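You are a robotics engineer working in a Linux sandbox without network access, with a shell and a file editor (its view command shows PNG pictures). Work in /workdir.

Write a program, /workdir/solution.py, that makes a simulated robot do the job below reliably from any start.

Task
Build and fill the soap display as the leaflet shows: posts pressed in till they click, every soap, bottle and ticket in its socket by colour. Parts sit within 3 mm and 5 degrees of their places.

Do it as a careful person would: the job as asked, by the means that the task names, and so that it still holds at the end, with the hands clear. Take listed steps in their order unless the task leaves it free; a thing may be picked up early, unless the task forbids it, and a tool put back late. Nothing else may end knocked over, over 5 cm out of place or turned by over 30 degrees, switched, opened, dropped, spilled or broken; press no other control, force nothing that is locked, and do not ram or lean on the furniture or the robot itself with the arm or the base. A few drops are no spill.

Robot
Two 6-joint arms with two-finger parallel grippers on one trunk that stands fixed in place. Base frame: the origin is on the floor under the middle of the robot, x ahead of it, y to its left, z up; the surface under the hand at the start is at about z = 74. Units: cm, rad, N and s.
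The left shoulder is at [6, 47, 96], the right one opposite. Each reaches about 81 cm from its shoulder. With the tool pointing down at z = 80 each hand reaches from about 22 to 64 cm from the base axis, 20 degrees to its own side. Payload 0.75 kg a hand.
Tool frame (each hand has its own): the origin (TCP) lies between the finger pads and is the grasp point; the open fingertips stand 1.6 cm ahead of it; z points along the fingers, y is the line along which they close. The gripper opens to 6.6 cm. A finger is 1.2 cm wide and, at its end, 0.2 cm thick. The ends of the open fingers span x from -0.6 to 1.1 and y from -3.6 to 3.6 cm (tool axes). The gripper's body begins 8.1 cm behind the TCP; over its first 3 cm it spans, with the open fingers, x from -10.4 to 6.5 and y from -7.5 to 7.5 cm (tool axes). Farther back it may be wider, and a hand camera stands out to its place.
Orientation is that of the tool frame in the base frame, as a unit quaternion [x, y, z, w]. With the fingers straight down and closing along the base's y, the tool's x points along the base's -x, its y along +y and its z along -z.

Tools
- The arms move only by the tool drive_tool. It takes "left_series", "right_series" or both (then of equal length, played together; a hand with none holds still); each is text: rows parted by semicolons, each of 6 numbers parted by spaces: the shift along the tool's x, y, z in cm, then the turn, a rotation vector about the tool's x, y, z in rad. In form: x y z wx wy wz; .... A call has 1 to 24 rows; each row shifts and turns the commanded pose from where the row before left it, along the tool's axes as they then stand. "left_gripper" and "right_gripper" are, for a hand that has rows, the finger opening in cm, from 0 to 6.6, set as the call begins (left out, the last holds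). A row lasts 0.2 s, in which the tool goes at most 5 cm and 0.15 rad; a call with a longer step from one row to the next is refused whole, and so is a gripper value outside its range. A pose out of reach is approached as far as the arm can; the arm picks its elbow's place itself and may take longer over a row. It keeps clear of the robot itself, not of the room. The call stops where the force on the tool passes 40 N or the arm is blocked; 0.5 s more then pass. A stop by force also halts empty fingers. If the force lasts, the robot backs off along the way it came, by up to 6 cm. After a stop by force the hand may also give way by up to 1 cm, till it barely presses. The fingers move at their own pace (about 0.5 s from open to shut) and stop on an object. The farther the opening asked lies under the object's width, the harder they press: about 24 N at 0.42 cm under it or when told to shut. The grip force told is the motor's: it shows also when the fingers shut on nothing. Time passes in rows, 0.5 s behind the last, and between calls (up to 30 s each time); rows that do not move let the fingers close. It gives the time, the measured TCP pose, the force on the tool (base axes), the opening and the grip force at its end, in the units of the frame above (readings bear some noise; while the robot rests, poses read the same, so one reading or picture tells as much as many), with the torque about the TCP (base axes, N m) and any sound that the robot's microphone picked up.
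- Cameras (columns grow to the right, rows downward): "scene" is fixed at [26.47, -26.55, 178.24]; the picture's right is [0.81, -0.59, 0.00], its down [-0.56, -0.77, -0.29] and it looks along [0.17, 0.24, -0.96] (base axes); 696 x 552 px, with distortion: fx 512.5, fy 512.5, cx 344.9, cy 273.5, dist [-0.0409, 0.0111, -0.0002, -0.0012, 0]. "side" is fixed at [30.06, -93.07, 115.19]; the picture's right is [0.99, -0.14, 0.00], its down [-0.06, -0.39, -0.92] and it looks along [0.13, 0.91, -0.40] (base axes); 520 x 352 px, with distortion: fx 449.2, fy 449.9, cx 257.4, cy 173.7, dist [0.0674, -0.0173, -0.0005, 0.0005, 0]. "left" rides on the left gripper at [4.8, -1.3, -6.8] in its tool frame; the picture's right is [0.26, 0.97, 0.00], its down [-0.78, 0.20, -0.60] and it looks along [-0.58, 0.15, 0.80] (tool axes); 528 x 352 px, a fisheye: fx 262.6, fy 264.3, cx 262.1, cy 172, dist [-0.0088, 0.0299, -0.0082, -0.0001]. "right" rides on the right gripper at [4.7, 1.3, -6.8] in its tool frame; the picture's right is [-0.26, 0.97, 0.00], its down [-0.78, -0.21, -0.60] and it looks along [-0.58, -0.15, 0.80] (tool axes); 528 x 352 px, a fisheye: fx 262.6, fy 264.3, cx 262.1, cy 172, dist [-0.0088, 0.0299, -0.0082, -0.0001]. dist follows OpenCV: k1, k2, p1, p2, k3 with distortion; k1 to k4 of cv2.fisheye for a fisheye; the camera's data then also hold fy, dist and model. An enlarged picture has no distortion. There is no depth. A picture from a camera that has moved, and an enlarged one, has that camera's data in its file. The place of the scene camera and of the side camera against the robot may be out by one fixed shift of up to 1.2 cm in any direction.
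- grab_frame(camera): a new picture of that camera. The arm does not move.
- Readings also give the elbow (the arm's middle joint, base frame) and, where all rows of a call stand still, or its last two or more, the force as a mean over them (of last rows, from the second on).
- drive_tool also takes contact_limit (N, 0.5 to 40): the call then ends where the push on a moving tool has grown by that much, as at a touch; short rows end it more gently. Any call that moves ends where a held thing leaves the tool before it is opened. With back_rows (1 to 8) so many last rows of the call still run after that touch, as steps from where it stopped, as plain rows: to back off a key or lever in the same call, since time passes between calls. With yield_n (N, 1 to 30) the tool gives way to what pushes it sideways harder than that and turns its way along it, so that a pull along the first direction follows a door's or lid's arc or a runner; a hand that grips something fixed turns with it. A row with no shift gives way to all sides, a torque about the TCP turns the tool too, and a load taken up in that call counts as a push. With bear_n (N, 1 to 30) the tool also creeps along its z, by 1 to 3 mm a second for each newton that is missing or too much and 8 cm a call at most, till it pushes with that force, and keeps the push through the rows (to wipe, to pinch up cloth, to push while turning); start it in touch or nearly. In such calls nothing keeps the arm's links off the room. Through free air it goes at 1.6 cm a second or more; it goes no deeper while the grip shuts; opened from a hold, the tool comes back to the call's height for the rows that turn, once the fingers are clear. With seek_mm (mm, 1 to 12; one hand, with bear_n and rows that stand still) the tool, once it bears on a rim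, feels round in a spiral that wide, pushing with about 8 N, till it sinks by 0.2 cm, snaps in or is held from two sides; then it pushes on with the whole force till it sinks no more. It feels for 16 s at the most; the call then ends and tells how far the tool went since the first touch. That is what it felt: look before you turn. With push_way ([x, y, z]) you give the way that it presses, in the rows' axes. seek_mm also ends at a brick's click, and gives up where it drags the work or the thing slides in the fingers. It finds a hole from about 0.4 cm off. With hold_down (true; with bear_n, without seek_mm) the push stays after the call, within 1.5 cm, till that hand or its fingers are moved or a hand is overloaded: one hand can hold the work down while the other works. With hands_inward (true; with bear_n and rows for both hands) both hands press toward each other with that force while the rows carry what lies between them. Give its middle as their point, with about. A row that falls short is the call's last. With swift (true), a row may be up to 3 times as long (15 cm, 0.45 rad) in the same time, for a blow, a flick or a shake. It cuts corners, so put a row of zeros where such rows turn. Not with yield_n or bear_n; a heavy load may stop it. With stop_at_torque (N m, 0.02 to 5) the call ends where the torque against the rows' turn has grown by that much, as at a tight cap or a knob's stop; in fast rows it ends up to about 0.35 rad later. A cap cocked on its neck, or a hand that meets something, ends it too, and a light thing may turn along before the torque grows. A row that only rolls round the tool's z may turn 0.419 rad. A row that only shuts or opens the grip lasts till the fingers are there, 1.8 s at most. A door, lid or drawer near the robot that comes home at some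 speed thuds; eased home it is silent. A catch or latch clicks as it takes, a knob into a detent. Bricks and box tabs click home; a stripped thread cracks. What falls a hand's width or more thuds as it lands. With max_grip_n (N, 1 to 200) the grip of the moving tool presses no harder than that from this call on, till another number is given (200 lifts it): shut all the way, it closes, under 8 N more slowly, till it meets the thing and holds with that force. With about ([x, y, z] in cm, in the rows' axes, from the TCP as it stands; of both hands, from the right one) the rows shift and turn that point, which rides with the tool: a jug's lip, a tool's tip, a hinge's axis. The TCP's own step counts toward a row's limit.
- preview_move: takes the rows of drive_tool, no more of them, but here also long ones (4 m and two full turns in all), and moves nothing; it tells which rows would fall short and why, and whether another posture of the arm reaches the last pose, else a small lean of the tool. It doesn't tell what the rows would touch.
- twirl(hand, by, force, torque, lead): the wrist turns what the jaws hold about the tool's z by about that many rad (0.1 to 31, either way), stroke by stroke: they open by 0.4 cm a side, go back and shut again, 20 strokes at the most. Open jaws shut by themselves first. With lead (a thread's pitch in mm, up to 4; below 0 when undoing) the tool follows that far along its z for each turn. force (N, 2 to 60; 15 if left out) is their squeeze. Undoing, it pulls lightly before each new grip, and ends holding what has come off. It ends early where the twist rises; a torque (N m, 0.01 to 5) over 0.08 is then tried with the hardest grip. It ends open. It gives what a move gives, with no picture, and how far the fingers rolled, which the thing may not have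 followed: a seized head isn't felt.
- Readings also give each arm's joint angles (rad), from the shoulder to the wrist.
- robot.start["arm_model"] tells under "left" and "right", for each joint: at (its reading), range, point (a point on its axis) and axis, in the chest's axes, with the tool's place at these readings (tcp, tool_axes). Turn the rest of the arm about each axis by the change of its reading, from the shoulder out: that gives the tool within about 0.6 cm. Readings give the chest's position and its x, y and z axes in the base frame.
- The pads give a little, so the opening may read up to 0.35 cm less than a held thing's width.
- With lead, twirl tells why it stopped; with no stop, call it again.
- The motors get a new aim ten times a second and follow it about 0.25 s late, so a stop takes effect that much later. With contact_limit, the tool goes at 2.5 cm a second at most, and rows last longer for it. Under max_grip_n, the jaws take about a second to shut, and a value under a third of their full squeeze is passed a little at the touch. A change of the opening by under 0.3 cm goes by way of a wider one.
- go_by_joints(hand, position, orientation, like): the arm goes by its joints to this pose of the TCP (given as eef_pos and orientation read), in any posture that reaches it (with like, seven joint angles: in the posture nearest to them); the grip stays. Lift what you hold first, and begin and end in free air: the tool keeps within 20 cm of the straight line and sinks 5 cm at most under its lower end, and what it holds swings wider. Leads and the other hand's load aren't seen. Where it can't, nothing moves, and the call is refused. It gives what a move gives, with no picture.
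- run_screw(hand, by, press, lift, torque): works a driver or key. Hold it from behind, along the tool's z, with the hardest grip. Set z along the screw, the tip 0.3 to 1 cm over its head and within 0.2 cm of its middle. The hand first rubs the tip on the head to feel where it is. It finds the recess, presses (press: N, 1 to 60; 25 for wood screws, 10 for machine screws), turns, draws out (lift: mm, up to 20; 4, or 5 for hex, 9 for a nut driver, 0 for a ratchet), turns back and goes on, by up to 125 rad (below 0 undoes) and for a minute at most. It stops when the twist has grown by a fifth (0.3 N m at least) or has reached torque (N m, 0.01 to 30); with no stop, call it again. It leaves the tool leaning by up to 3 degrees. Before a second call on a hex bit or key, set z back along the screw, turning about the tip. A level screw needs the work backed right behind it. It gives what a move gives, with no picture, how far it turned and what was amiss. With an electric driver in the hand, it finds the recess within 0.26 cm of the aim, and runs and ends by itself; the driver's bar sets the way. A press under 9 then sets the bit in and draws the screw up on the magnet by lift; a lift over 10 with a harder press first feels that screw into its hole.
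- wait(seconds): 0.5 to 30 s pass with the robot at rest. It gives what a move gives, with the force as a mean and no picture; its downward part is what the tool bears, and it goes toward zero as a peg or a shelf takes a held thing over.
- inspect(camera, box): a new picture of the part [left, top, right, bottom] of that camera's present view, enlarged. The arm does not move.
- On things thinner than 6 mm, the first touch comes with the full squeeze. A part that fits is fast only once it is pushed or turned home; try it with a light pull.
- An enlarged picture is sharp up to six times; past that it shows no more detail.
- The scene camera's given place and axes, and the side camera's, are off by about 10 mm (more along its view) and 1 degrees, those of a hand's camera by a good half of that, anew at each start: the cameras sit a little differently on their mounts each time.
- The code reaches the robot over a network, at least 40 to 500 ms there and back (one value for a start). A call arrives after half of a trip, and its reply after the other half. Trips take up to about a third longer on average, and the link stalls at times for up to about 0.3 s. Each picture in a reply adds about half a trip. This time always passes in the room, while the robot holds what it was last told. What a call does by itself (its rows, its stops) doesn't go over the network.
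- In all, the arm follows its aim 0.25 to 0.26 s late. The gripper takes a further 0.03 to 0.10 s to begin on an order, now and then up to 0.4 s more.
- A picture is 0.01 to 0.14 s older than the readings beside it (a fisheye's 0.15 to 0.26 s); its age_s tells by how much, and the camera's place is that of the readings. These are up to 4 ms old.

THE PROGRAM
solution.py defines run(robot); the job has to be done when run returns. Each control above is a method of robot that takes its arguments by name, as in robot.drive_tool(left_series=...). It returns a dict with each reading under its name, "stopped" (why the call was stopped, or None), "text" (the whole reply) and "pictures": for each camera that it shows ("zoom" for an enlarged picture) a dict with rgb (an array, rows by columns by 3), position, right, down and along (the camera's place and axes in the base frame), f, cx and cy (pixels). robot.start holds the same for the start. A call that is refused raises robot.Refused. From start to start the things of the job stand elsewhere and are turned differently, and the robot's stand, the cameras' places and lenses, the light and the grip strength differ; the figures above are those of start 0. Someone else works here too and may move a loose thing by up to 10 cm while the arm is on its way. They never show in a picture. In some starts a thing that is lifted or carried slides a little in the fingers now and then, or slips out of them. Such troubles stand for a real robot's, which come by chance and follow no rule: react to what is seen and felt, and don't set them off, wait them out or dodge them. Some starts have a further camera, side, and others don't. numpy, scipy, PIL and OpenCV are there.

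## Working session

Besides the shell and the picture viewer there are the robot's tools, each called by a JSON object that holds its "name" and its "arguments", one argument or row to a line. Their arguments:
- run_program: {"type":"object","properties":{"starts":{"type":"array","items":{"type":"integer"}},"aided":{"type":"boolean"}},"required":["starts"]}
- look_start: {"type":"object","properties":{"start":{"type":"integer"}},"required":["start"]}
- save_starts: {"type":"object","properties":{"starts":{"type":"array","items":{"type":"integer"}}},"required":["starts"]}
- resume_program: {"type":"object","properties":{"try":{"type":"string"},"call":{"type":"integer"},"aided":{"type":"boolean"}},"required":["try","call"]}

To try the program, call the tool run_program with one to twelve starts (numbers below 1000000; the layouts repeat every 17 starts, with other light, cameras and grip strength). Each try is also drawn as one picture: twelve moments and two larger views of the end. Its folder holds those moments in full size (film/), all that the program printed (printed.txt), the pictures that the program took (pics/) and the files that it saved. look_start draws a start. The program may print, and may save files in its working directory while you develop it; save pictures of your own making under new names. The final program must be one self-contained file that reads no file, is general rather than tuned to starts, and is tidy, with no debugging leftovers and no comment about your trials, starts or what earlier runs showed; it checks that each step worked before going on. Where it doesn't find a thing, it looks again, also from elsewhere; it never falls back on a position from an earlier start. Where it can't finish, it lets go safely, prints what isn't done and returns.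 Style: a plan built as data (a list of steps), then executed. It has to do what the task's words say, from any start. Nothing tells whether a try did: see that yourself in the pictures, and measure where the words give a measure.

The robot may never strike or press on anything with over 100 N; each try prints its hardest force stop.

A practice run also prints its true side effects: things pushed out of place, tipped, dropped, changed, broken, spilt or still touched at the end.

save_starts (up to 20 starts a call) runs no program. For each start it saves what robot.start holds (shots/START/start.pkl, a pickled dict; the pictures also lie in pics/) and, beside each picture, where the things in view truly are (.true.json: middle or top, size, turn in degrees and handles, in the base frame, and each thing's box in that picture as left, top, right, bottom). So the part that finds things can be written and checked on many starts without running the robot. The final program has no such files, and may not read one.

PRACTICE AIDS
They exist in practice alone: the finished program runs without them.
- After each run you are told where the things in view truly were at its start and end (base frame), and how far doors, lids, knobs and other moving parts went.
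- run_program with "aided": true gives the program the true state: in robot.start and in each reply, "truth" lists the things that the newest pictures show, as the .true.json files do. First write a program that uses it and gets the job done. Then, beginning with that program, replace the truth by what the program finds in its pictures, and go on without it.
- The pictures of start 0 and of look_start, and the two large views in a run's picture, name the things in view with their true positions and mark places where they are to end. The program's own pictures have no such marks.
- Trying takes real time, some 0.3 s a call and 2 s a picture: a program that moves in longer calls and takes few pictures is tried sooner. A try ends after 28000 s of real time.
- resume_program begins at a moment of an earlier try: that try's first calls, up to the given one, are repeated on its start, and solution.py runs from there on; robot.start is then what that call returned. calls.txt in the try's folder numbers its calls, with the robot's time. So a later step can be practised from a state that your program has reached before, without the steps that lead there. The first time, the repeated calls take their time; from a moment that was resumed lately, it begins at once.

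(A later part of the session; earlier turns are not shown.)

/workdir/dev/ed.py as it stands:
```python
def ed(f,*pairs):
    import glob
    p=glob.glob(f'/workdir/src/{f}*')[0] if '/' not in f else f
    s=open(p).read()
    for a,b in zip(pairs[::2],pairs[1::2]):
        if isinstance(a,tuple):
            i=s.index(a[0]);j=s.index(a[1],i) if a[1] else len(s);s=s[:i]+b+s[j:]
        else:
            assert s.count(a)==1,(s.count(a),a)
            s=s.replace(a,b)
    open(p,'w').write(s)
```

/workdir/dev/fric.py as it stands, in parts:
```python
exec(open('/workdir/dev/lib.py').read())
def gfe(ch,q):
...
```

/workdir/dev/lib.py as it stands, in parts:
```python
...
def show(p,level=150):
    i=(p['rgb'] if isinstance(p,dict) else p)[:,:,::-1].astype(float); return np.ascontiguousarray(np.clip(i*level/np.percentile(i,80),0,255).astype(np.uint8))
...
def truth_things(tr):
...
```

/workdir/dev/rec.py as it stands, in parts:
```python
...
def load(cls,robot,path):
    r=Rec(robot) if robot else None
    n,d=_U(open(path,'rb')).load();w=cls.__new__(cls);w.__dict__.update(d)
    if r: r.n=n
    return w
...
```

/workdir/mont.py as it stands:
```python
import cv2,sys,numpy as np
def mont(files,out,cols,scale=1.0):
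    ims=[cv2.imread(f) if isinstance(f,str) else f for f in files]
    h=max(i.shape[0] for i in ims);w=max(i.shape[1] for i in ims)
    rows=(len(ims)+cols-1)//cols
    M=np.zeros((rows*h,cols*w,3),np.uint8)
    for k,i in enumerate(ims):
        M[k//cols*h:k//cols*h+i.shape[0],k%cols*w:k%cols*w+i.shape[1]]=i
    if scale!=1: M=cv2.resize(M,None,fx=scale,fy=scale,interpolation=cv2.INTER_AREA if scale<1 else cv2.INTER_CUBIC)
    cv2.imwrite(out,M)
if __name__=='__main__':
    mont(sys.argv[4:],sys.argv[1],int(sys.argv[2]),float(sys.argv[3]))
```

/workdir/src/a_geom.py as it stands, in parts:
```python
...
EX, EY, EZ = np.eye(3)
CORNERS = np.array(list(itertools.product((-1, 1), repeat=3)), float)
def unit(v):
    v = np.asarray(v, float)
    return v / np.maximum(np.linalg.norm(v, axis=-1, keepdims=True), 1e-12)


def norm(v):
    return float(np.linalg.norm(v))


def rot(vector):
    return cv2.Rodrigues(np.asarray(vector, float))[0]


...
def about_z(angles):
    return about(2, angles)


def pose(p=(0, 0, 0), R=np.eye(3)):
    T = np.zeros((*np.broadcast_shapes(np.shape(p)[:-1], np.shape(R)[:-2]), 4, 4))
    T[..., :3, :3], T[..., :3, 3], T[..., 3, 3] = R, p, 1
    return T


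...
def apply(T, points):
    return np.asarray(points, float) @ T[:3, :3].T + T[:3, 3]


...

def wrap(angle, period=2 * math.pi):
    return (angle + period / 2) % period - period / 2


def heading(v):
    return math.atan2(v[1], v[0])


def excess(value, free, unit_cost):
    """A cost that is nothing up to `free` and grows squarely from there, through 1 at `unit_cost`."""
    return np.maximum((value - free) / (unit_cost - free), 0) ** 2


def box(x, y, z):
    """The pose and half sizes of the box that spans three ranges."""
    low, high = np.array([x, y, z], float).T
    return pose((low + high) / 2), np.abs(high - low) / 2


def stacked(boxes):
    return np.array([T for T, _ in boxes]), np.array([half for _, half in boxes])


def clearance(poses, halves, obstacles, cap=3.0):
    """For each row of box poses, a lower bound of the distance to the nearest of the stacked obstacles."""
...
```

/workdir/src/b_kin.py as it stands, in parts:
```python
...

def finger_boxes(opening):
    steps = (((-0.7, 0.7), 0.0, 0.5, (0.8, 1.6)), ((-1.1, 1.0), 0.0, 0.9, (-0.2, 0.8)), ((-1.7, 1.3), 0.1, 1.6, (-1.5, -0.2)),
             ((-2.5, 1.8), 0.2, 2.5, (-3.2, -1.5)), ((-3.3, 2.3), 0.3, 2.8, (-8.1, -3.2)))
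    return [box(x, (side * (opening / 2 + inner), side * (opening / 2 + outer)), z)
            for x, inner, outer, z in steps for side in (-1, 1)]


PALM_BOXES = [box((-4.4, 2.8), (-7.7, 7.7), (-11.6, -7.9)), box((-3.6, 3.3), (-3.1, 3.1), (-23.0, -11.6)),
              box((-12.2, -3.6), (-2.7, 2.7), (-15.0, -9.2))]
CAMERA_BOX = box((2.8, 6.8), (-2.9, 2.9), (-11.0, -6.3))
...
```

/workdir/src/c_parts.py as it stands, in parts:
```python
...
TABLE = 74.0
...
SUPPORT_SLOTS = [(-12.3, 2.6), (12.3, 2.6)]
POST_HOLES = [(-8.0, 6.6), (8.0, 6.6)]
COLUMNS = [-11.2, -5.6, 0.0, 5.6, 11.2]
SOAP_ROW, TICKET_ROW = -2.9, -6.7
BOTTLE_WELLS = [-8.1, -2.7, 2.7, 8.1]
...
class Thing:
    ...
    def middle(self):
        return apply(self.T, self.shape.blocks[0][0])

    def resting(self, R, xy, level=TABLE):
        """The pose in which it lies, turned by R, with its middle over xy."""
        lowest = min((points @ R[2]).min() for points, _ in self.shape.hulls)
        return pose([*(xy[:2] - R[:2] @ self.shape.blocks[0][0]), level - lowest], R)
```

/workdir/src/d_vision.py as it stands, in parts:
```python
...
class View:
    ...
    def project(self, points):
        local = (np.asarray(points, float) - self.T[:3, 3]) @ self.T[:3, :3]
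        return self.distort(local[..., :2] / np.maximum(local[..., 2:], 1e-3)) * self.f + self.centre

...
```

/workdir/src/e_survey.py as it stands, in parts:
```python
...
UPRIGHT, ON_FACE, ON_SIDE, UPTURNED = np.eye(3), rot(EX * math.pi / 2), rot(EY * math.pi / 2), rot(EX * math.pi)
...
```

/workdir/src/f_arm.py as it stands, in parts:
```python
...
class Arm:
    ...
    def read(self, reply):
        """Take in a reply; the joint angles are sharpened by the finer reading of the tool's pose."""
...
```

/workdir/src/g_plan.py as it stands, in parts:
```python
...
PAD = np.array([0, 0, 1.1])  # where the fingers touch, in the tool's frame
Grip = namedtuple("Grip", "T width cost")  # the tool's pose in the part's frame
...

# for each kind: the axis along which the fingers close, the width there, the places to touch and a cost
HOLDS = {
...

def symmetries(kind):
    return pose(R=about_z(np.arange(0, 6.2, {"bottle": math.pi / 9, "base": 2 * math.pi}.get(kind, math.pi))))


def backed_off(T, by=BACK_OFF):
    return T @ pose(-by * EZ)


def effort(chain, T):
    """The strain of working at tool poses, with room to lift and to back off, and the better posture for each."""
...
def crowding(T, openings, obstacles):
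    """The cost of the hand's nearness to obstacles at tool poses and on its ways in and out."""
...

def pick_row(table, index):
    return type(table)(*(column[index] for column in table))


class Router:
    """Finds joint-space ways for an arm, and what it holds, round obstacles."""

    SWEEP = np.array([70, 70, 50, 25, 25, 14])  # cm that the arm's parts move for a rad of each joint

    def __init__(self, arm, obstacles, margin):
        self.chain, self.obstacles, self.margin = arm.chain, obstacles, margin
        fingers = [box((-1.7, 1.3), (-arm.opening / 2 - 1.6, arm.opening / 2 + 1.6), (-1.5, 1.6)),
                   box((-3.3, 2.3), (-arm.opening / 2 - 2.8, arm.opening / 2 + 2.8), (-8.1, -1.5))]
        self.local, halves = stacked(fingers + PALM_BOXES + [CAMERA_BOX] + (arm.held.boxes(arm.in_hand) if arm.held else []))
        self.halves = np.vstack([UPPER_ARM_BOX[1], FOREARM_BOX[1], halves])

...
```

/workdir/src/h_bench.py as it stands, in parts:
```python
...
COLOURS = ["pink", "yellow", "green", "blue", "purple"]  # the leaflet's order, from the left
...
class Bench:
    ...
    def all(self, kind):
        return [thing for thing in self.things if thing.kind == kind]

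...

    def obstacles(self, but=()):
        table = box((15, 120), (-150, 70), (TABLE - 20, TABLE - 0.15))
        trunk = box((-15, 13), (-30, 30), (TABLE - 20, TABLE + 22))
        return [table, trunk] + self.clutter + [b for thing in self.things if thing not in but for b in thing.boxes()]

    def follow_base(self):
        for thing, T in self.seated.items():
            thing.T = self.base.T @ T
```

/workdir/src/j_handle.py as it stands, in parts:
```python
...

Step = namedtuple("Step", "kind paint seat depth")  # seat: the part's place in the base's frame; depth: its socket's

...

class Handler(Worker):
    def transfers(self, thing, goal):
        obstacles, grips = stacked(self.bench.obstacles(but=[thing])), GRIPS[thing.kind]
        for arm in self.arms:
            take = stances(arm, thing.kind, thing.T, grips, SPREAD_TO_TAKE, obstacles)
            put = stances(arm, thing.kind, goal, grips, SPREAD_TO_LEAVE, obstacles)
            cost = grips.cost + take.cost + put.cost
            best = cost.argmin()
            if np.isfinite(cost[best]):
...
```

```bash
cd /workdir && cat >> dev/lib.py <<'E'
def state(s,name='cal',cls=None): return load(cls or Handler,None,sorted(glob.glob(f'/workdir/runs/*{s}/state_{name}.pkl'))[-1])
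def plan_pic(b,extra=(),bg=True,sc=.45):
    top=b.top;im=show(top.rgb) if bg else np.full(top.rgb.shape,200,np.uint8)
    for boxes,col in [(b.clutter,(0,0,255)),([x for t in b.things for x in t.boxes()],(0,120,0))]+list(extra):
        for T,h in boxes:
            P=apply(T,CORNERS*h);P[:,2]=TABLE
            cv2.polylines(im,[cv2.convexHull(np.int32(top.project(P)))],True,col,2)
    return cv2.resize(im[250:,250:],None,fx=sc,fy=sc,interpolation=cv2.INTER_AREA)
E
cat > /tmp/c.py <<'E'
exec(open('/workdir/dev/lib.py').read())
ims=[]
for s in (170,171,172,173,174,177,179,181,182,183,185,186):
    w=state(s);b=w.bench;ims.append(plan_pic(b));cv2.putText(ims[-1],str(s),(5,20),0,.7,(255,0,0),2)
    tr=truth_things(json.load(open(f'shots/{s%17}/pics/000_scene.true.json'))['things'])
    A=np.array([[x for x in b.all(t.kind) if x.paint==t.paint][0].middle() for t in tr]);B=np.array([t.middle() for t in tr])
    R,_=Rotation.align_vectors(B-B.mean(0),A-A.mean(0));e=R.apply(A-A.mean(0))-(B-B.mean(0))
    print(s,e[[t.kind=='header' for t in tr]],b.near_edge,b.all('header')[0].T[0,3]-33.3, b.scene.whole.T[:3,3])
mont(ims,'v/a.png',3)
E
python3 /tmp/c.py
```

```text
170 [[ 0.105 -0.193 -0.002]] 25.781086042515334 22.697472444884816 [ 24.163 -27.036 177.244]
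171 [[ 0.071 -0.231 -0.006]] 28.81741451070674 29.33010122375037 [ 28.129  26.029 177.512]
172 [[ 0.098 -0.203  0.007]] 26.870378314133067 24.500693099170306 [ 12.656 -27.639 211.389]
173 [[ 0.065 -0.242 -0.004]] 27.378279008114394 24.887550117593186 [ 41.902   1.583 183.67 ]
174 [[ 0.093 -0.175  0.009]] 22.92870132672808 23.36011158225419 [  5.267 -29.606 209.852]
177 [[ 0.057 -0.151  0.   ]] 23.8518750037758 24.195489250151752 [ 26.832 -20.415 176.538]
179 [[ 0.103 -0.177  0.001]] 25.55009951924618 24.47836431733007 [ 27.176 -16.686 179.986]
181 [[ 0.085 -0.191 -0.001]] 28.38079560132394 28.027716510120207 [  4.459 -24.908 213.838]
182 [[ 0.073 -0.171 -0.005]] 28.978914655643624 26.276309617678933 [  3.281   5.023 176.073]
183 [[ 0.088 -0.213 -0.002]] 32.50609222569344 29.885443122141012 [ 27.054 -18.655 178.116]
185 [[ 0.023 -0.202 -0.003]] 32.100392747866586 30.534253221490133 [ 25.051   5.632 196.385]
186 [[ 0.057 -0.206 -0.007]] 21.24963343239223 19.695710583207422 [ 63.061  -8.113 176.627]
```

View /workdir/v/a.png

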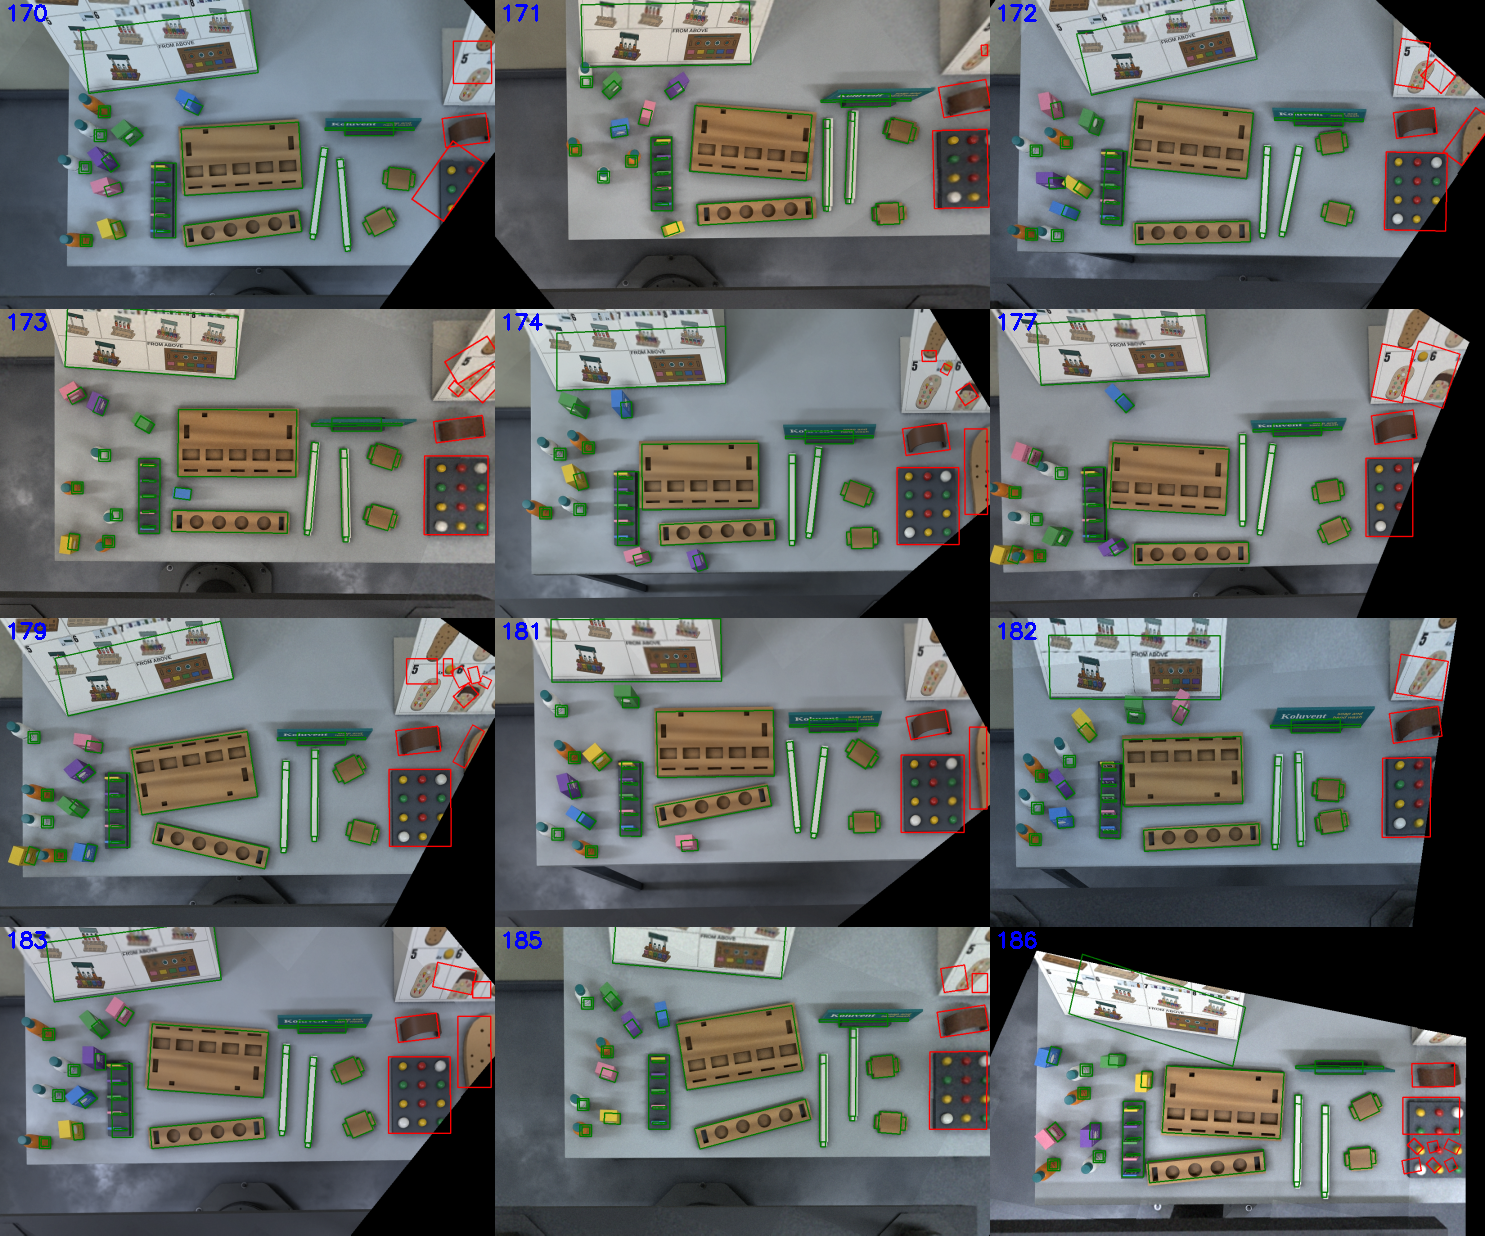

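```bash
cd /workdir && cp -r src /tmp/src_old && git init -q . 2>/dev/null; python3 - <<'E'
exec(open('dev/ed.py').read())
ed('g_',('# for each kind: the axis','def symmetries'),'''# for each kind: the axis along which the fingers close, the width there, the places to touch, and how far the hand may lean
HOLDS = {
    "base": [(EY, 3.92, [(x, -6.24, -0.3) for x in COLUMNS[::2]], 50), (EX, 1.22, [(x, SOAP_ROW, -0.3) for x in (-13.9, 13.9)], 30)],
    "support": [(EY, 5.2, [(x, 0, z) for x in (-0.45, 0.45) for z in (3.0, 3.8, 4.6)], 130)],
    "shelf": [(EY, 5.2, [(0, 0, 0.9), (0, 0, 1.2)], 80)],
    "post": [(EX, 1.6, [(0, y, z) for y in (-0.3, 0.3) for z in (10.5, 12, 14)], 130),
             (EY, 1.4, [(x, 0, z) for x in (-0.3, 0.3) for z in (10.5, 12, 14)], 130)],
    "header": [(EY, 0.6, [(0, 0, 4.8), (0, 0, 5.7)], 90)],
    "bottle": [(EX, 3.2, [(0, 0, 4.4), (0, 0, 5.4)], 110)],
    "soap": [(axis, width, [(0, 0, z) for z in (4.2, 4.9, 5.5)], 110) for axis, width in ((EX, 4.0), (EY, 2.6))],
    "ticket": [(axis, width, [(0, 0, z) for z in (2.2, 2.6)], 110) for axis, width in ((EX, 3.3), (EY, 0.5))],
}
LIFT, BACK_OFF = 4.0, 5.0
SPREAD_TO_TAKE, SPREAD_TO_LEAVE = 1.5, 0.6


def grips_for(kind):
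    grips, own = [], stacked(Thing(kind, None, np.eye(4)).boxes())
    for axis, width, points, lean in HOLDS[kind]:
        for point, sign, angle in itertools.product(points, (1, -1), np.radians(np.arange(-lean, lean + 1, 10))):
            y, z = sign * axis, rot(axis * angle) @ -EZ
            R = np.c_[np.cross(y, z), y, z]
            grips.append(Grip(pose(point - R @ PAD, R), width, 2 * (point[2] - points[0][2]) / own[1][0, 2]))
    grips = Grip(*map(np.array, zip(*grips)))
    palm, halves = stacked(PALM_BOXES + [CAMERA_BOX])
    return pick_row(grips, clearance(grips.T[:, None] @ palm, halves, own) > 0.4)


def pick_row(table, index):
    return type(table)(*(column[index] for column in table))


GRIPS = {kind: grips_for(kind) for kind in HOLDS}


''',
'''def pick_row(table, index):
    return type(table)(*(column[index] for column in table))


class Router''','class Router')
ed('h_',('    def obstacles(self','    def follow_base'),'''    def display(self):
        return [self.base, *self.seated]

    def loose(self):
        return [thing for thing in self.things if thing.kind in HOLDS and thing not in self.display()]

    def standing(self, but=()):
        return self.clutter + [b for thing in self.things if thing not in but for b in thing.boxes()]

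    def obstacles(self, but=()):
        table = box((15, 120), (-150, 70), (TABLE - 20, TABLE - 0.15))
        trunk = box((-15, 13), (-30, 30), (TABLE - 20, TABLE + 22))
        return [table, trunk] + self.standing(but)

    def overhang(self, thing, poses):
        """How far a thing at these poses would stand out of the part of the table on which the kit was laid."""
        corners = poses[..., :3, :3] @ thing.corners(np.eye(4)).T + poses[..., :3, 3:]
        return np.maximum(self.near_edge - corners[..., 0, :].min(-1), corners[..., 1, :].max(-1) - self.left_edge)

''')
E
git mv -k x y 2>/dev/null; rm -rf .git; mv src/i_work.py src/j_work.py; mv src/j_handle.py src/l_handle.py
cat > src/i_planner.py <<'E'


# ---------------------------------------------------------------- the leaflet's steps, and how to bring them within reach

# seat: the part's place in the base's frame; into: the kind of part that has its socket; depth: that socket's
Step = namedtuple("Step", "kind paint seat into depth")

PLAN = ([Step("support", "wood", (x, y, 0), "base", 1.1) for x, y in SUPPORT_SLOTS]
        + [Step("shelf", "wood", (0, 2.6, 5.5), "support", 1.1)]
        + [Step("post", "white", (x, y, 0), "base", 1.2) for x, y in POST_HOLES]
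        + [Step("header", "teal", (0, 6.6, 19.3), "post", 2.2)]
        + [Step("bottle", paint, (x, 2.6, 6.1), "shelf", 1.2) for x, paint in zip(BOTTLE_WELLS, ("orange", "white", "white", "orange"))]
        + [Step("soap", paint, (x, SOAP_ROW, -1.2), "base", 1.2) for x, paint in zip(COLUMNS, COLOURS)]
        + [Step("ticket", paint, (x, TICKET_ROW, -1.2), "base", 1.2) for x, paint in zip(COLUMNS, COLOURS)])

# the base is slid to one place for each of these
STAGES = [("support", "shelf"), ("post", "header"), ("bottle", "soap", "ticket")]

Transfer = namedtuple("Transfer", "cost arm thing goal width take put")
Demand = namedtuple("Demand", "arm holds costs")  # tool poses in some frame, any one of which would do
Stroke = namedtuple("Stroke", "arm grip q path")  # path: the poses through which the base slides
RELAY_COST, STROKE_COST, ASIDE_COST = 7.0, 2.5, 4.0


def demand(arm, holds, costs):
    """Of the holds with a finite cost, the cheapest for each orientation of the hand."""
    holds, costs = holds.reshape(-1, 4, 4), np.broadcast_to(costs, holds.shape[:-2]).ravel()
    order = np.argsort(costs)[:np.isfinite(costs).sum()]
    order = order[np.unique(np.rint(50 * holds[order, :3, :2]).astype(int).reshape(-1, 6), axis=0, return_index=True)[1]]
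    return Demand(arm, holds[order], costs[order])


def least_cost(demands, frames):
    """For each frame, the cost of the easiest way to meet one of the demands there."""
    best = np.full(len(frames), np.inf)
    for arm, holds, costs in demands:
        wrists = (frames[:, :3] @ backed_off(holds, arm.chain.hand)[:, :, 3].T) - arm.chain.root[:3, 3:]
        span = np.linalg.norm(wrists, axis=1) / (arm.chain.upper + arm.chain.fore)
        likely = np.argsort(costs + excess(span, 0.8, 0.93) + 100 * (span > 0.98), axis=1)[:, :6]
        frame, rank = np.nonzero(np.take_along_axis(span, likely, 1) < 0.98)
        hold = likely[frame, rank]
        np.minimum.at(best, frame, costs[hold] + effort(arm.chain, frames[frame] @ holds[hold])[0])
    return best


def arcs(points, angles, lengths):
    """How the base slides, in its own frame, when it is pulled at these points in these directions."""
    turns = np.outer(points[:, 0] * np.sin(angles) - points[:, 1] * np.cos(angles), lengths) / 13.0 ** 2
    chords = about_z(angles[:, None] + turns / 2)[..., 0] * (lengths * np.sinc(turns / 2 / math.pi))[..., None]
    return pose(chords, about_z(turns))


class Planner:
    def __init__(self, arms, bench):
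        self.arms, self.bench, self.random = arms, bench, np.random.default_rng(0)

    def parts_for(self, step):
        return [thing for thing in self.bench.loose() if (thing.kind, thing.paint) == (step.kind, step.paint)]

    def stances(self, thing, T, spread_, gone=()):
        obstacles = stacked(self.bench.obstacles(but=[thing, *gone]))
        return [stances(arm, thing.kind, T, GRIPS[thing.kind], spread_, obstacles) for arm in self.arms]

    def transfer(self, thing, goal, takes=None, puts=None):
        """The easiest way to carry a thing to a goal in one grip; its cost is infinite where there is none."""
        grips, ways = GRIPS[thing.kind], []
        takes, puts = takes or self.stances(thing, thing.T, SPREAD_TO_TAKE), puts or self.stances(thing, goal, SPREAD_TO_LEAVE)
        for arm, take, put in zip(self.arms, takes, puts):
            cost = grips.cost + take.cost + put.cost
            best = cost.argmin()
            ways.append(Transfer(cost[best], arm, thing, goal, grips.width[best], pick_row(take, best), pick_row(put, best)))
        return min(ways, key=lambda way: way.cost)

    def spots(self, thing, keep_out):
        """Free places on the table for a thing, and a cost for each that grows with its neighbours' nearness."""
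        count = 6000
        rests = [thing.T[:3, :3]] if thing.kind in ("support", "post") else [UPRIGHT, thing.T[:3, :3]]
        rests = np.array([thing.resting(squared_up(R), np.zeros(2)) for R in rests])[self.random.integers(len(rests), size=count)]
        poses = pose(self.random.uniform((20, -40, 0), (62, 45, 0), (count, 3)), about_z(self.random.uniform(0, 7, count))) @ rests
        poses = poses[self.bench.overhang(thing, poses) < 0.5]
        local, halves = stacked(thing.boxes(np.eye(4)))
        room = clearance(poses[:, None] @ local, halves, stacked(self.bench.standing(but=[thing]) + list(keep_out)), 6.0)
        return poses[room > 1.2], excess(room[room > 1.2], 6.0, 2.5)

    def detour(self, thing, goal=None, keep_out=()):
        """The easiest transfer to a free spot, from which (if a goal is given) a second one reaches the goal."""
        grips, (spots, cost) = GRIPS[thing.kind], self.spots(thing, keep_out)
        takes = self.stances(thing, thing.T, SPREAD_TO_TAKE)
        puts = takes if goal is None else self.stances(thing, goal, SPREAD_TO_LEAVE)
        holds = symmetries(thing.kind)[:, None] @ grips.T
        hope = cost + sum(least_cost([demand(arm, holds, grips.cost + end.cost) for arm, end in zip(self.arms, ends)], spots)
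                          for ends in (takes, puts))
        ways = []
        for i in np.argsort(hope)[:min(40, np.isfinite(hope).sum())]:
            there = self.stances(thing, spots[i], SPREAD_TO_TAKE)
            first = self.transfer(thing, spots[i], takes, there)
            total = cost[i] + first.cost + self.transfer(thing, goal, there, puts).cost
            if np.isfinite(total):
                ways.append(first._replace(cost=total))
                if len(ways) == 5:
                    break
        return min(ways, key=lambda way: way.cost, default=None)

    def display_boxes(self, seated):
        """The table and the seated parts, in the base's frame."""
        return [box((-60, 60), (-60, 60), (-9, -2.35))] + [b for thing, T in seated.items() for b in thing.boxes(T)]

    def demands(self, steps):
        """For each step, the tool poses in the base's frame from which its part could be seated."""
        seated = dict(self.bench.seated)
        for step in steps:
            grips = GRIPS[step.kind]
            takes = {thing: np.array([take.cost for take in self.stances(thing, thing.T, SPREAD_TO_TAKE, seated)])
                     for thing in self.parts_for(step) if thing not in seated}
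            thing = min(takes, key=lambda part: takes[part].min())
            holds = pose(step.seat) @ symmetries(step.kind)[:, None] @ grips.T
            cost, down = np.full(holds.shape[:2], np.inf), holds[..., 2, 2] < 0.2
            cost[down] = crowding(holds[down], np.broadcast_to(grips.width + SPREAD_TO_LEAVE, down.shape)[down],
                                  stacked(self.display_boxes(seated) + self.bench.base.boxes(np.eye(4))))
            relay = np.inf if step.kind == "header" else RELAY_COST + min(takes[thing].min(), RELAY_COST)
            yield [demand(arm, holds, cost + grips.cost + np.minimum(take, relay)) for arm, take in zip(self.arms, takes[thing])]
            seated[thing] = pose(step.seat)

    def pulls(self, arm, frames, grips, around):
        """Random strokes from some poses of the base: (index of the pose, grips, postures, paths, cost at each point)."""
        origin, grips = self.random.integers(len(frames), size=4000), pick_row(grips, self.random.integers(len(grips.T), size=4000))
        cost, q = effort(arm.chain, frames[origin] @ grips.T)
        keep = np.flatnonzero(cost < 4)[:min(900, 400 * len(frames))]
        origin, grips, cost, q = origin[keep], pick_row(grips, keep), cost[keep], q[keep]
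        lengths = np.arange(0, 17, 1.25)
        paths = frames[origin, None] @ arcs((grips.T @ pose(PAD))[:, :3, 3], self.random.uniform(0, 2 * math.pi, len(q)), lengths)
        tools = paths @ grips.T[:, None]
        postures = arm.chain.postures(tools)
        postures = postures[np.arange(len(q)), :, np.abs(postures[:, 0] - q[:, None]).sum(-1).argmin(-1)]
        smooth = np.abs(np.diff(postures, axis=1, prepend=postures[:, :1])).max(-1) < 0.5
        local, halves = stacked(PALM_BOXES + [CAMERA_BOX] + finger_hulls(3.0))
        smooth[:, ::2] &= clearance(tools[:, ::2, None] @ local, halves, around, 0.3) > 0.2
        strain = np.maximum.accumulate(np.where(smooth, arm.chain.strain(postures), np.inf), axis=1)
        return origin, grips, q, paths, STROKE_COST + (grips.cost + 0.3 * cost)[:, None] + 0.5 * strain + 0.04 * lengths

    def strokes(self, steps):
        """The strokes that make some steps easiest, their own trouble counted, and the loose things in their way."""
        bench, demands, grips = self.bench, list(self.demands(steps)), GRIPS["base"]
        grips = grips._replace(cost=0.3 * crowding(grips.T, grips.width + SPREAD_TO_TAKE, stacked(self.display_boxes(bench.seated))))
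        grips = pick_row(grips, np.isfinite(grips.cost))
        movable = [thing for thing in bench.loose() if thing.kind in ("shelf", "soap", "bottle")]
        around, fixed = stacked(bench.standing(bench.display())), stacked(bench.standing(bench.display() + movable))
        (slab, half), = bench.base.boxes(np.eye(4))

        def too_near(paths, obstacles):
            room = clearance(paths[:, :, None] @ slab, half + 20 * EZ, obstacles, 1.6)
            return np.logical_or.accumulate(room < np.minimum(1.5, room[:, :1] - 0.1 + 0.12 * np.arange(room.shape[1])), axis=1)

        def total(frames, spent, limit):
            spent = spent + excess(bench.overhang(bench.base, frames), 0.5, 2.0)
            for step_demands in demands:
                hopeful = spent < limit
                spent[hopeful] += np.minimum(least_cost(step_demands, frames[hopeful]), 60 if step_demands is demands[0] else 25)
            return spent

        frames, spent, moved, ways = bench.base.T[None], np.zeros(1), np.zeros((1, len(movable)), bool), [[]]
        best, known = (total(frames, spent, np.inf)[0], [], []), {}
        while len(grips.T) and 0 < len(frames) and len(ways[0]) < 6:
            reached = {}
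            for arm in self.arms:
                origin, held, q, paths, cost = self.pulls(arm, frames, grips, around)
                cost[too_near(paths, fixed) | np.logical_or.accumulate(bench.overhang(bench.base, paths) > 5, axis=1)] = np.inf
                swept = np.zeros((*cost.shape, len(movable)), bool)
                for k, thing in enumerate(movable):
                    swept[..., k] = too_near(paths, stacked(thing.boxes())) & ~moved[origin, k, None]
                cost += spent[origin, None] + ASIDE_COST * swept.sum(-1)
                cells = np.rint(np.dstack([paths[..., :2, 3] / 2, np.arctan2(paths[..., 1, 0], paths[..., 0, 0]) / 0.14])).tolist()
                for i, j in np.argwhere(cost < best[0]).tolist():
                    cell = tuple(cells[i][j])
                    if j > 1 and cost[i, j] < known.get(cell, np.inf):
                        stroke = Stroke(arm, pick_row(held, i), q[i], paths[i, :j + 1])
                        known[cell] = cost[i, j]
                        reached[cell] = paths[i, j], cost[i, j], moved[origin[i]] | swept[i, j], ways[origin[i]] + [stroke]
            if not reached:
                break
            *columns, ways = zip(*reached.values())
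            frames, spent, moved = map(np.array, columns)
            totals = total(frames, spent, best[0])
            i = totals.argmin()
            log("  depth", len(ways[0]), len(frames), totals[i], spent[i], "best", best[0])
            if totals[i] < best[0]:
                best = totals[i], ways[i], list(itertools.compress(movable, moved[i]))
            elif best[0] < spent.min() + 3 * len(steps):
                break
        return best[1:]
E
python3 - <<'E'
exec(open('/workdir/dev/ed.py').read())
ed('l_',('Step = namedtuple','class Handler'),'')
ed('b_','''PALM_BOXES = [''','''def finger_hulls(opening):
    """Two boxes round both fingers together."""
    return [box((-1.7, 1.3), (-opening / 2 - 1.6, opening / 2 + 1.6), (-1.5, 1.6)),
            box((-3.3, 2.3), (-opening / 2 - 2.8, opening / 2 + 2.8), (-8.1, -1.5))]


PALM_BOXES = [''')
ed('g_',('        fingers = [box((-1.7','        self.halves ='),'''        load = arm.held.boxes(arm.in_hand) if arm.held else []
        self.local, halves = stacked(finger_hulls(arm.opening) + PALM_BOXES + [CAMERA_BOX] + load)
''')
ed('a_','''def wrap(''','''def squared_up(R):
    """R tilted till the one of its axes that is nearest to the vertical is vertical."""
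    up = R[:, np.abs(R[2]).argmax()]
    axis = np.cross(up * np.sign(up[2]), EZ)
    return rot(unit(axis) * math.asin(norm(axis))) @ R


def wrap(''')
E
cat > /tmp/p.py <<'E'
exec(open('/workdir/dev/lib.py').read())
import time
V='-v' in sys.argv
def log(*a):
    if V: print(*[round(float(x),1) if isinstance(x,float) else x for x in a])
def P(T): return '(%.0f,%.0f,%.0f)'%(T[0,3],T[1,3],np.degrees(heading(T[:3,0])))
for s in [a for a in sys.argv[1:] if a[0]!='-']:
    w=state(s);b=w.bench;p=Planner(w.arms,b);out=[s,P(b.base.T)]
    for kinds in STAGES:
        steps=[x for x in PLAN if x.kind in kinds]
        t=time.time();strokes,blockers=p.strokes(steps);out.append('\n   [%.0fs]'%(time.time()-t))
        for x in blockers:
            d=p.detour(x,None,[bx for k in strokes for T in k.path for bx in b.base.boxes(T)])
            out.append('aside %s %s'%(x,d and P(d.goal)))
            if d: x.T=d.goal
        for k in strokes: out.append(k.arm.side[0]+'>'+P(k.path[-1]));b.base.T=k.path[-1];b.follow_base()
        for st in steps:
            goal=b.base.T@pose(st.seat)
            y=min((p.transfer(x,goal) for x in p.parts_for(st)),key=lambda y:y.cost);tag=''
            if y.cost>RELAY_COST+2:
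                t=time.time();d=min(filter(None,(p.detour(x,goal) for x in p.parts_for(st))),key=lambda y:y.cost,default=None)
                if d and d.cost+4<y.cost: d.thing.T=d.goal;y=p.transfer(d.thing,goal);tag='RELAY%s[%.0fs]'%(P(d.goal),time.time()-t)
            out.append('%s%s:%s%.1f'%(tag,st.kind[:2],y.arm.side[0],y.cost))
            b.seated[y.thing]=pose(st.seat);b.follow_base()
    print(*out,flush=True)
E
python3 /tmp/p.py 170 183 -v
```

```text
  depth 1 34 7.6 2.7 best 9.8
  depth 2 13 8.6 5.3 best 7.6
  depth 1 38 4.5 3.5 best 27.6
  depth 1 261 127.9 3.0 best 134.1
  depth 2 760 120.8 6.2 best 127.9
  depth 3 490 120.5 9.1 best 120.8
  depth 4 785 120.5 12.3 best 120.5
  depth 5 742 120.5 15.5 best 120.5
  depth 6 556 120.5 18.7 best 120.5
170 (49,-8,-86) 
   [1s] r>(46,-9,-93) su:r3.3 su:r1.9 sh:r1.2 
   [1s] r>(35,-9,-92) po:r1.8 po:r3.2 he:r0.4 
   [2s] l>(37,-10,-97) l>(42,-14,-124) r>(43,-5,-160) bo:l0.9 bo:l0.8 bo:l0.4 bo:l0.5 so:l1.4 so:linf so:linf so:linf so:linf ti:l1.1 ti:l1.1 ti:l0.9 ti:l1.6 ti:l2.6
  depth 1 26 10.6 3.0 best 10.5
183 (55,1,86) 
   [0s] su:r0.4 su:linf sh:r2.6 
   [0s] po:r0.1 RELAY(36,-11,176)[0s]po:l0.5 he:r4.9 
   [0s] RELAY(35,-3,-8)[1s]bo:r1.5 bo:linf bo:linf bo:l3.0 so:linf so:linf so:linf so:linf so:linf ti:linf ti:linf ti:linf ti:linf ti:linf
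```

```bash
cd /workdir && python3 - <<'E'
exec(open('/workdir/dev/ed.py').read())
ed('b_',('def finger_boxes','def finger_hulls'),'''def finger_boxes(opening):
    """The fingers as flights of steps: x range, inner and outer face, z range."""
    steps = (((-0.7, 0.7), 0.0, 0.5, (0.8, 1.6)), ((-1.0, 0.9), 0.0, 0.75, (0.1, 0.8)), ((-1.3, 1.1), 0.0, 1.05, (-0.6, 0.1)),
             ((-1.7, 1.3), 0.1, 1.6, (-1.5, -0.6)), ((-2.5, 1.8), 0.2, 2.5, (-3.2, -1.5)), ((-3.3, 2.3), 0.3, 2.8, (-8.1, -3.2)))
    return [box(x, (side * (opening / 2 + inner), side * (opening / 2 + outer)), z)
            for x, inner, outer, z in steps for side in (-1, 1)]


''')
ed('g_',('    "soap": [','    "ticket"'),'''    "soap": [(EX, 4.0, [(0, y, z) for z in (4.4, 5.0, 5.5) for y in (-0.45, 0, 0.45)], 110), (EY, 2.6, [(0, 0, 4.4), (0, 0, 5.2)], 110)],
''')
ed('i_','finger_hulls(3.0))','finger_hulls(3.0)[1:])')
E
cat > /tmp/q.py <<'E'
exec(open('/workdir/dev/lib.py').read())
w=state(183);b=w.bench;p=Planner(w.arms,b)
g=GRIPS['base']
print(crowding(g.T,g.width+1.5,stacked(p.display_boxes({}))))
for a in w.arms: print(effort(a.chain,b.base.T@g.T)[0].round(1))
D=list(p.demands(PLAN[:3]))
for d in D: print([least_cost([x],b.base.T[None]) for x in d])
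print(b.overhang(b.base,b.base.T),b.near_edge,b.left_edge)
E
python3 /tmp/q.py;python3 /tmp/p.py 170 183 -v
```

```text
[0.112 0.    0.    0.    0.    0.    0.    0.    0.      inf 0.    0.    0.    0.    0.    0.    0.    0.    0.    0.    0.    0.    0.    0.    0.    0.    0.    0.    0.    0.    0.    0.    0.
 0.    0.    0.    0.    0.    0.    0.    0.    0.    0.    0.    0.    0.      inf 0.    0.    0.    0.    0.    0.    0.    0.    0.112 0.    0.    0.    0.    0.    0.    0.    0.    0.    0.
 0.    0.    0.    0.    0.    0.    0.    0.    0.    0.    0.    0.    0.    0.    0.    0.    0.    0.   ]
[inf inf inf inf inf inf inf inf inf inf inf inf inf inf inf inf inf inf inf inf inf inf inf inf inf inf inf inf inf inf inf inf inf inf inf inf inf inf inf inf inf inf inf inf inf inf inf inf inf
 inf inf inf inf inf inf inf inf inf inf inf inf inf inf inf inf inf inf inf inf inf 0.5 1.6 inf inf inf inf inf 0.5 1.6 inf inf inf inf inf]
[inf inf inf inf inf inf inf inf inf inf inf inf inf inf inf inf inf inf inf inf inf inf inf inf inf inf inf inf inf inf inf inf inf inf inf inf inf inf inf inf inf inf inf inf inf inf inf inf inf
 inf inf inf inf inf inf inf 0.4 1.1 3.2 inf inf inf inf 0.4 1.1 3.2 inf inf inf inf inf inf inf inf inf inf inf inf inf inf inf inf inf inf]
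[array([inf]), array([0.494])]
[array([7.403]), array([inf])]
[array([4.338]), array([2.648])]
-12.773402747857823 32.50609222569344 42.944158765680164
  depth 1 39 7.3 2.6 best 9.8
  depth 2 12 9.1 5.4 best 7.3
  depth 1 23 5.0 3.4 best 5.9
  depth 1 287 48.6 3.7 best 59.2
  depth 2 740 28.9 7.5 best 48.6
  depth 3 596 28.9 13.4 best 28.9
170 (49,-8,-86) 
   [1s] r>(47,-9,-95) su:r3.2 su:r1.9 sh:r1.0 
   [1s] r>(37,-9,-94) po:r0.8 po:r2.2 he:r0.4 
   [1s] r>(44,-14,-119) r>(40,-5,-167) bo:l0.4 bo:l0.6 bo:l0.5 bo:l0.8 so:l0.9 so:l2.0 so:l2.4 so:l6.5 so:l1.8 ti:l1.0 ti:l0.7 ti:l0.5 ti:l0.6 ti:l1.2
  depth 1 29 10.6 3.0 best 10.5
183 (55,1,86) 
   [0s] su:r0.4 su:linf sh:r2.6 
   [0s] po:r0.1 RELAY(36,-11,176)[0s]po:l0.5 he:r4.9 
   [1s] RELAY(35,-3,-8)[1s]bo:r1.6 bo:linf bo:linf bo:l3.0 so:linf so:linf so:linf so:linf so:linf ti:linf ti:linf ti:linf ti:linf ti:linf
```

```bash
cd /workdir && python3 - <<'E'
exec(open('/workdir/dev/ed.py').read())
ed('i_','RELAY_COST, STROKE_COST, ASIDE_COST = 7.0, 2.5, 4.0','''STROKE_COST, ASIDE_COST, RELAY_COST = 4.0, 5.0, 8.0
RELAY_COSTS = {"support": 20.0, "shelf": 20.0, "header": np.inf, "ticket": 14.0}  # these lack room, or hardly stand''',
('            relay = np.inf if','    def pulls'),'''            relay = RELAY_COSTS.get(step.kind, RELAY_COST) + min(takes[thing].min(), RELAY_COST)
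            yield [demand(arm, holds, cost + grips.cost + np.minimum(take, relay)) for arm, take in zip(self.arms, takes[thing])]
            seated[thing] = pose(step.seat)
        if len(seated) < len(PLAN):
            grips = self.base_grips(seated)
            yield [demand(arm, grips.T, grips.cost) for arm in self.arms]

    def base_grips(self, seated):
        grips = GRIPS["base"]
        return grips._replace(cost=0.5 * crowding(grips.T, grips.width + SPREAD_TO_TAKE, stacked(self.display_boxes(seated))))

''','''from which its part could be seated."""''','''that would seat its part; then those that slide it on."""''',
('        bench, demands, grips = self','        movable ='),'''        bench, demands, grips = self.bench, list(self.demands(steps)), self.base_grips(self.bench.seated)
''','np.flatnonzero(cost < 4)','np.flatnonzero(cost + grips.cost < 5)','while len(grips.T) and 0 < len(frames) and len(ways[0]) < 6:','for _ in range(6):')
E
(python3 /tmp/p.py 170 171 172 173 174 177 > /tmp/o1 2>&1 & python3 /tmp/p.py 179 181 182 183 185 186 > /tmp/o2 2>&1; wait; cat /tmp/o1 /tmp/o2)
```

```text
170 (49,-8,-86) 
   [1s] r>(47,-9,-95) su:r3.2 su:r1.9 sh:r1.0 
   [0s] po:r2.8 po:r2.4 he:r2.9 
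   [1s] r>(38,-10,-127) bo:l0.1 bo:l0.5 bo:l2.3 RELAY(28,2,-5)[1s]bo:r1.0 so:l0.6 so:l2.0 so:l2.6 so:l5.2 RELAY(28,2,3)[0s]so:r2.0 ti:l0.8 ti:l0.5 ti:l0.8 ti:l1.3 RELAY(26,-1,60)[0s]ti:r2.2
171 (52,-10,-95) 
   [1s] l>(49,-9,-85) su:r5.9 RELAY(31,-37,75)[0s]su:r1.1 sh:r2.3 
   [0s] r>(39,-9,-86) po:r0.4 po:r0.6 he:r3.3 
   [1s] r>(47,-18,-104) r>(44,-6,-159) bo:l1.2 bo:l0.8 bo:l1.0 bo:l0.2 RELAY(31,32,-97)[0s]so:l1.0 so:l2.4 RELAY(34,31,95)[0s]so:l2.0 so:l2.1 RELAY(45,32,141)[0s]so:l1.8 ti:l1.2 ti:l0.8 ti:l0.8 ti:l1.6 ti:l2.0
172 (53,2,-96) 
   [2s] aside wood shelf None r>(39,2,-92) su:r3.2 su:linf sh:linf 
   [0s] po:linf po:r0.2 he:r1.1 
   [1s] r>(36,2,-103) bo:l0.0 bo:l0.0 bo:l0.2 bo:l1.9 so:l0.4 so:l2.4 so:l2.2 so:l3.5 so:l4.4 ti:l0.7 ti:l0.6 ti:l1.1 ti:l2.4 ti:l3.2
173 (54,-6,-90) 
   [1s] su:linf su:linf sh:r4.3 
   [1s] r>(49,-5,-113) RELAY(28,-12,171)[0s]po:l0.3 RELAY(45,-39,-145)[0s]po:r0.3 he:r0.9 
   [1s] aside blue soap (29,2,-133) r>(45,-5,-123) bo:l0.0 bo:l0.1 bo:l0.5 bo:l1.6 so:l1.5 so:l2.2 so:l2.3 so:r2.4 so:l7.3 ti:l2.0 ti:l0.8 ti:l0.6 ti:l0.7 ti:l1.4
174 (47,2,-89) 
   [1s] aside wood shelf None r>(41,-3,-100) su:r1.9 su:r0.7 sh:linf 
   [0s] po:r4.4 po:linf he:r0.6 
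   [1s] r>(37,-2,-117) bo:l0.0 bo:l0.1 bo:l1.0 RELAY(25,9,-90)[1s]bo:r1.9 so:l0.8 so:l2.1 so:l2.4 RELAY(44,37,139)[0s]so:l2.1 so:r2.1 ti:l0.5 ti:l0.5 ti:l0.7 ti:l2.5 RELAY(23,3,-96)[0s]ti:r2.3
177 (45,8,-93) 
   [1s] su:linf su:r0.5 sh:l1.4 
   [1s] aside purple soap (56,31,114) l>(43,7,-91) l>(30,7,-90) po:linf RELAY(26,-36,141)[0s]po:r1.3 he:r1.6 
   [1s] bo:l0.0 bo:l0.0 bo:l0.6 bo:l2.4 so:l1.0 so:l2.1 so:l1.9 so:l6.5 so:l2.3 ti:linf ti:linf ti:linf ti:linf ti:linf
179 (49,4,99) 
   [1s] r>(46,1,78) su:r0.4 su:r4.1 sh:r1.6 
   [0s] RELAY(46,-33,-115)[1s]po:r1.3 RELAY(27,-12,174)[0s]po:l1.1 he:r0.4 
   [2s] r>(49,-11,76) r>(45,4,22) r>(36,6,-8) r>(46,-6,-31) r>(43,-2,-46) r>(32,2,-94) bo:l0.0 bo:l0.0 bo:l0.8 RELAY(48,3,5)[1s]bo:r2.3 so:l0.9 so:l2.1 so:l3.2 so:l2.5 so:l5.7 ti:l2.1 ti:l2.6 ti:linf ti:linf ti:linf
181 (57,-2,-89) 
   [1s] aside wood shelf None r>(43,-4,-86) su:r3.4 RELAY(38,-39,108)[0s]su:r0.8 sh:linf 
   [0s] po:r2.2 po:linf he:r7.6 
   [1s] l>(46,-2,-103) r>(40,-4,-121) bo:l0.1 bo:l0.3 bo:l1.8 RELAY(31,12,142)[1s]bo:r0.6 so:l0.6 so:l2.1 so:l5.0 so:l5.0 so:l4.0 ti:l0.9 ti:l0.5 ti:l0.7 ti:l1.0 ti:l6.8
182 (49,5,91) 
   [1s] l>(46,-1,98) su:r0.5 RELAY(49,-35,61)[0s]su:r2.6 sh:r1.1 
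   [0s] po:r3.1 po:linf he:r0.4 
   [2s] l>(40,-10,119) r>(40,-6,134) l>(42,2,142) l>(45,-2,142) l>(41,-0,156) l>(41,-7,-170) bo:l1.0 bo:l1.0 bo:l0.7 bo:l0.5 RELAY(44,11,100)[0s]so:l0.9 so:l2.1 so:l2.3 so:l2.0 so:l1.8 ti:l1.4 ti:l1.5 ti:l0.6 ti:l0.5 ti:l0.9
183 (55,1,86) 
   [1s] aside wood shelf None r>(51,1,68) l>(46,-1,85) su:r0.4 su:r3.0 sh:linf 
   [0s] l>(43,1,102) po:r4.5 RELAY(52,-36,-120)[0s]po:r1.6 he:r3.2 
   [2s] r>(37,4,88) bo:l2.9 bo:l1.0 bo:l0.3 bo:l0.0 RELAY(51,-3,-77)[1s]so:r4.1 so:linf so:linf so:l5.7 so:l2.7 ti:linf ti:linf ti:linf RELAY(42,37,62)[0s]ti:l3.4 ti:l0.9
185 (57,-8,-81) 
   [1s] aside wood shelf None r>(41,-8,-85) su:r1.3 su:r0.6 sh:linf 
   [0s] po:r0.4 po:r2.2 he:r3.5 
   [1s] r>(51,-19,-101) r>(45,-6,-166) bo:l1.3 bo:l1.3 bo:l1.3 bo:l2.5 so:l5.5 so:l2.5 so:l2.8 RELAY(40,30,-167)[0s]so:l2.0 so:l1.9 ti:l1.5 ti:l0.9 ti:l0.7 ti:l0.6 ti:l0.8
186 (44,-6,-93) 
   [0s] su:r1.6 su:r1.9 sh:r0.8 
   [0s] po:r0.8 po:r0.6 he:r0.6 
   [1s] r>(36,-4,-132) bo:l0.0 bo:l0.2 bo:l2.5 bo:l2.9 so:l1.7 so:l2.4 so:l2.1 so:l2.1 so:l4.7 ti:l1.1 ti:l0.6 ti:l0.6 ti:l2.4 ti:linf
```

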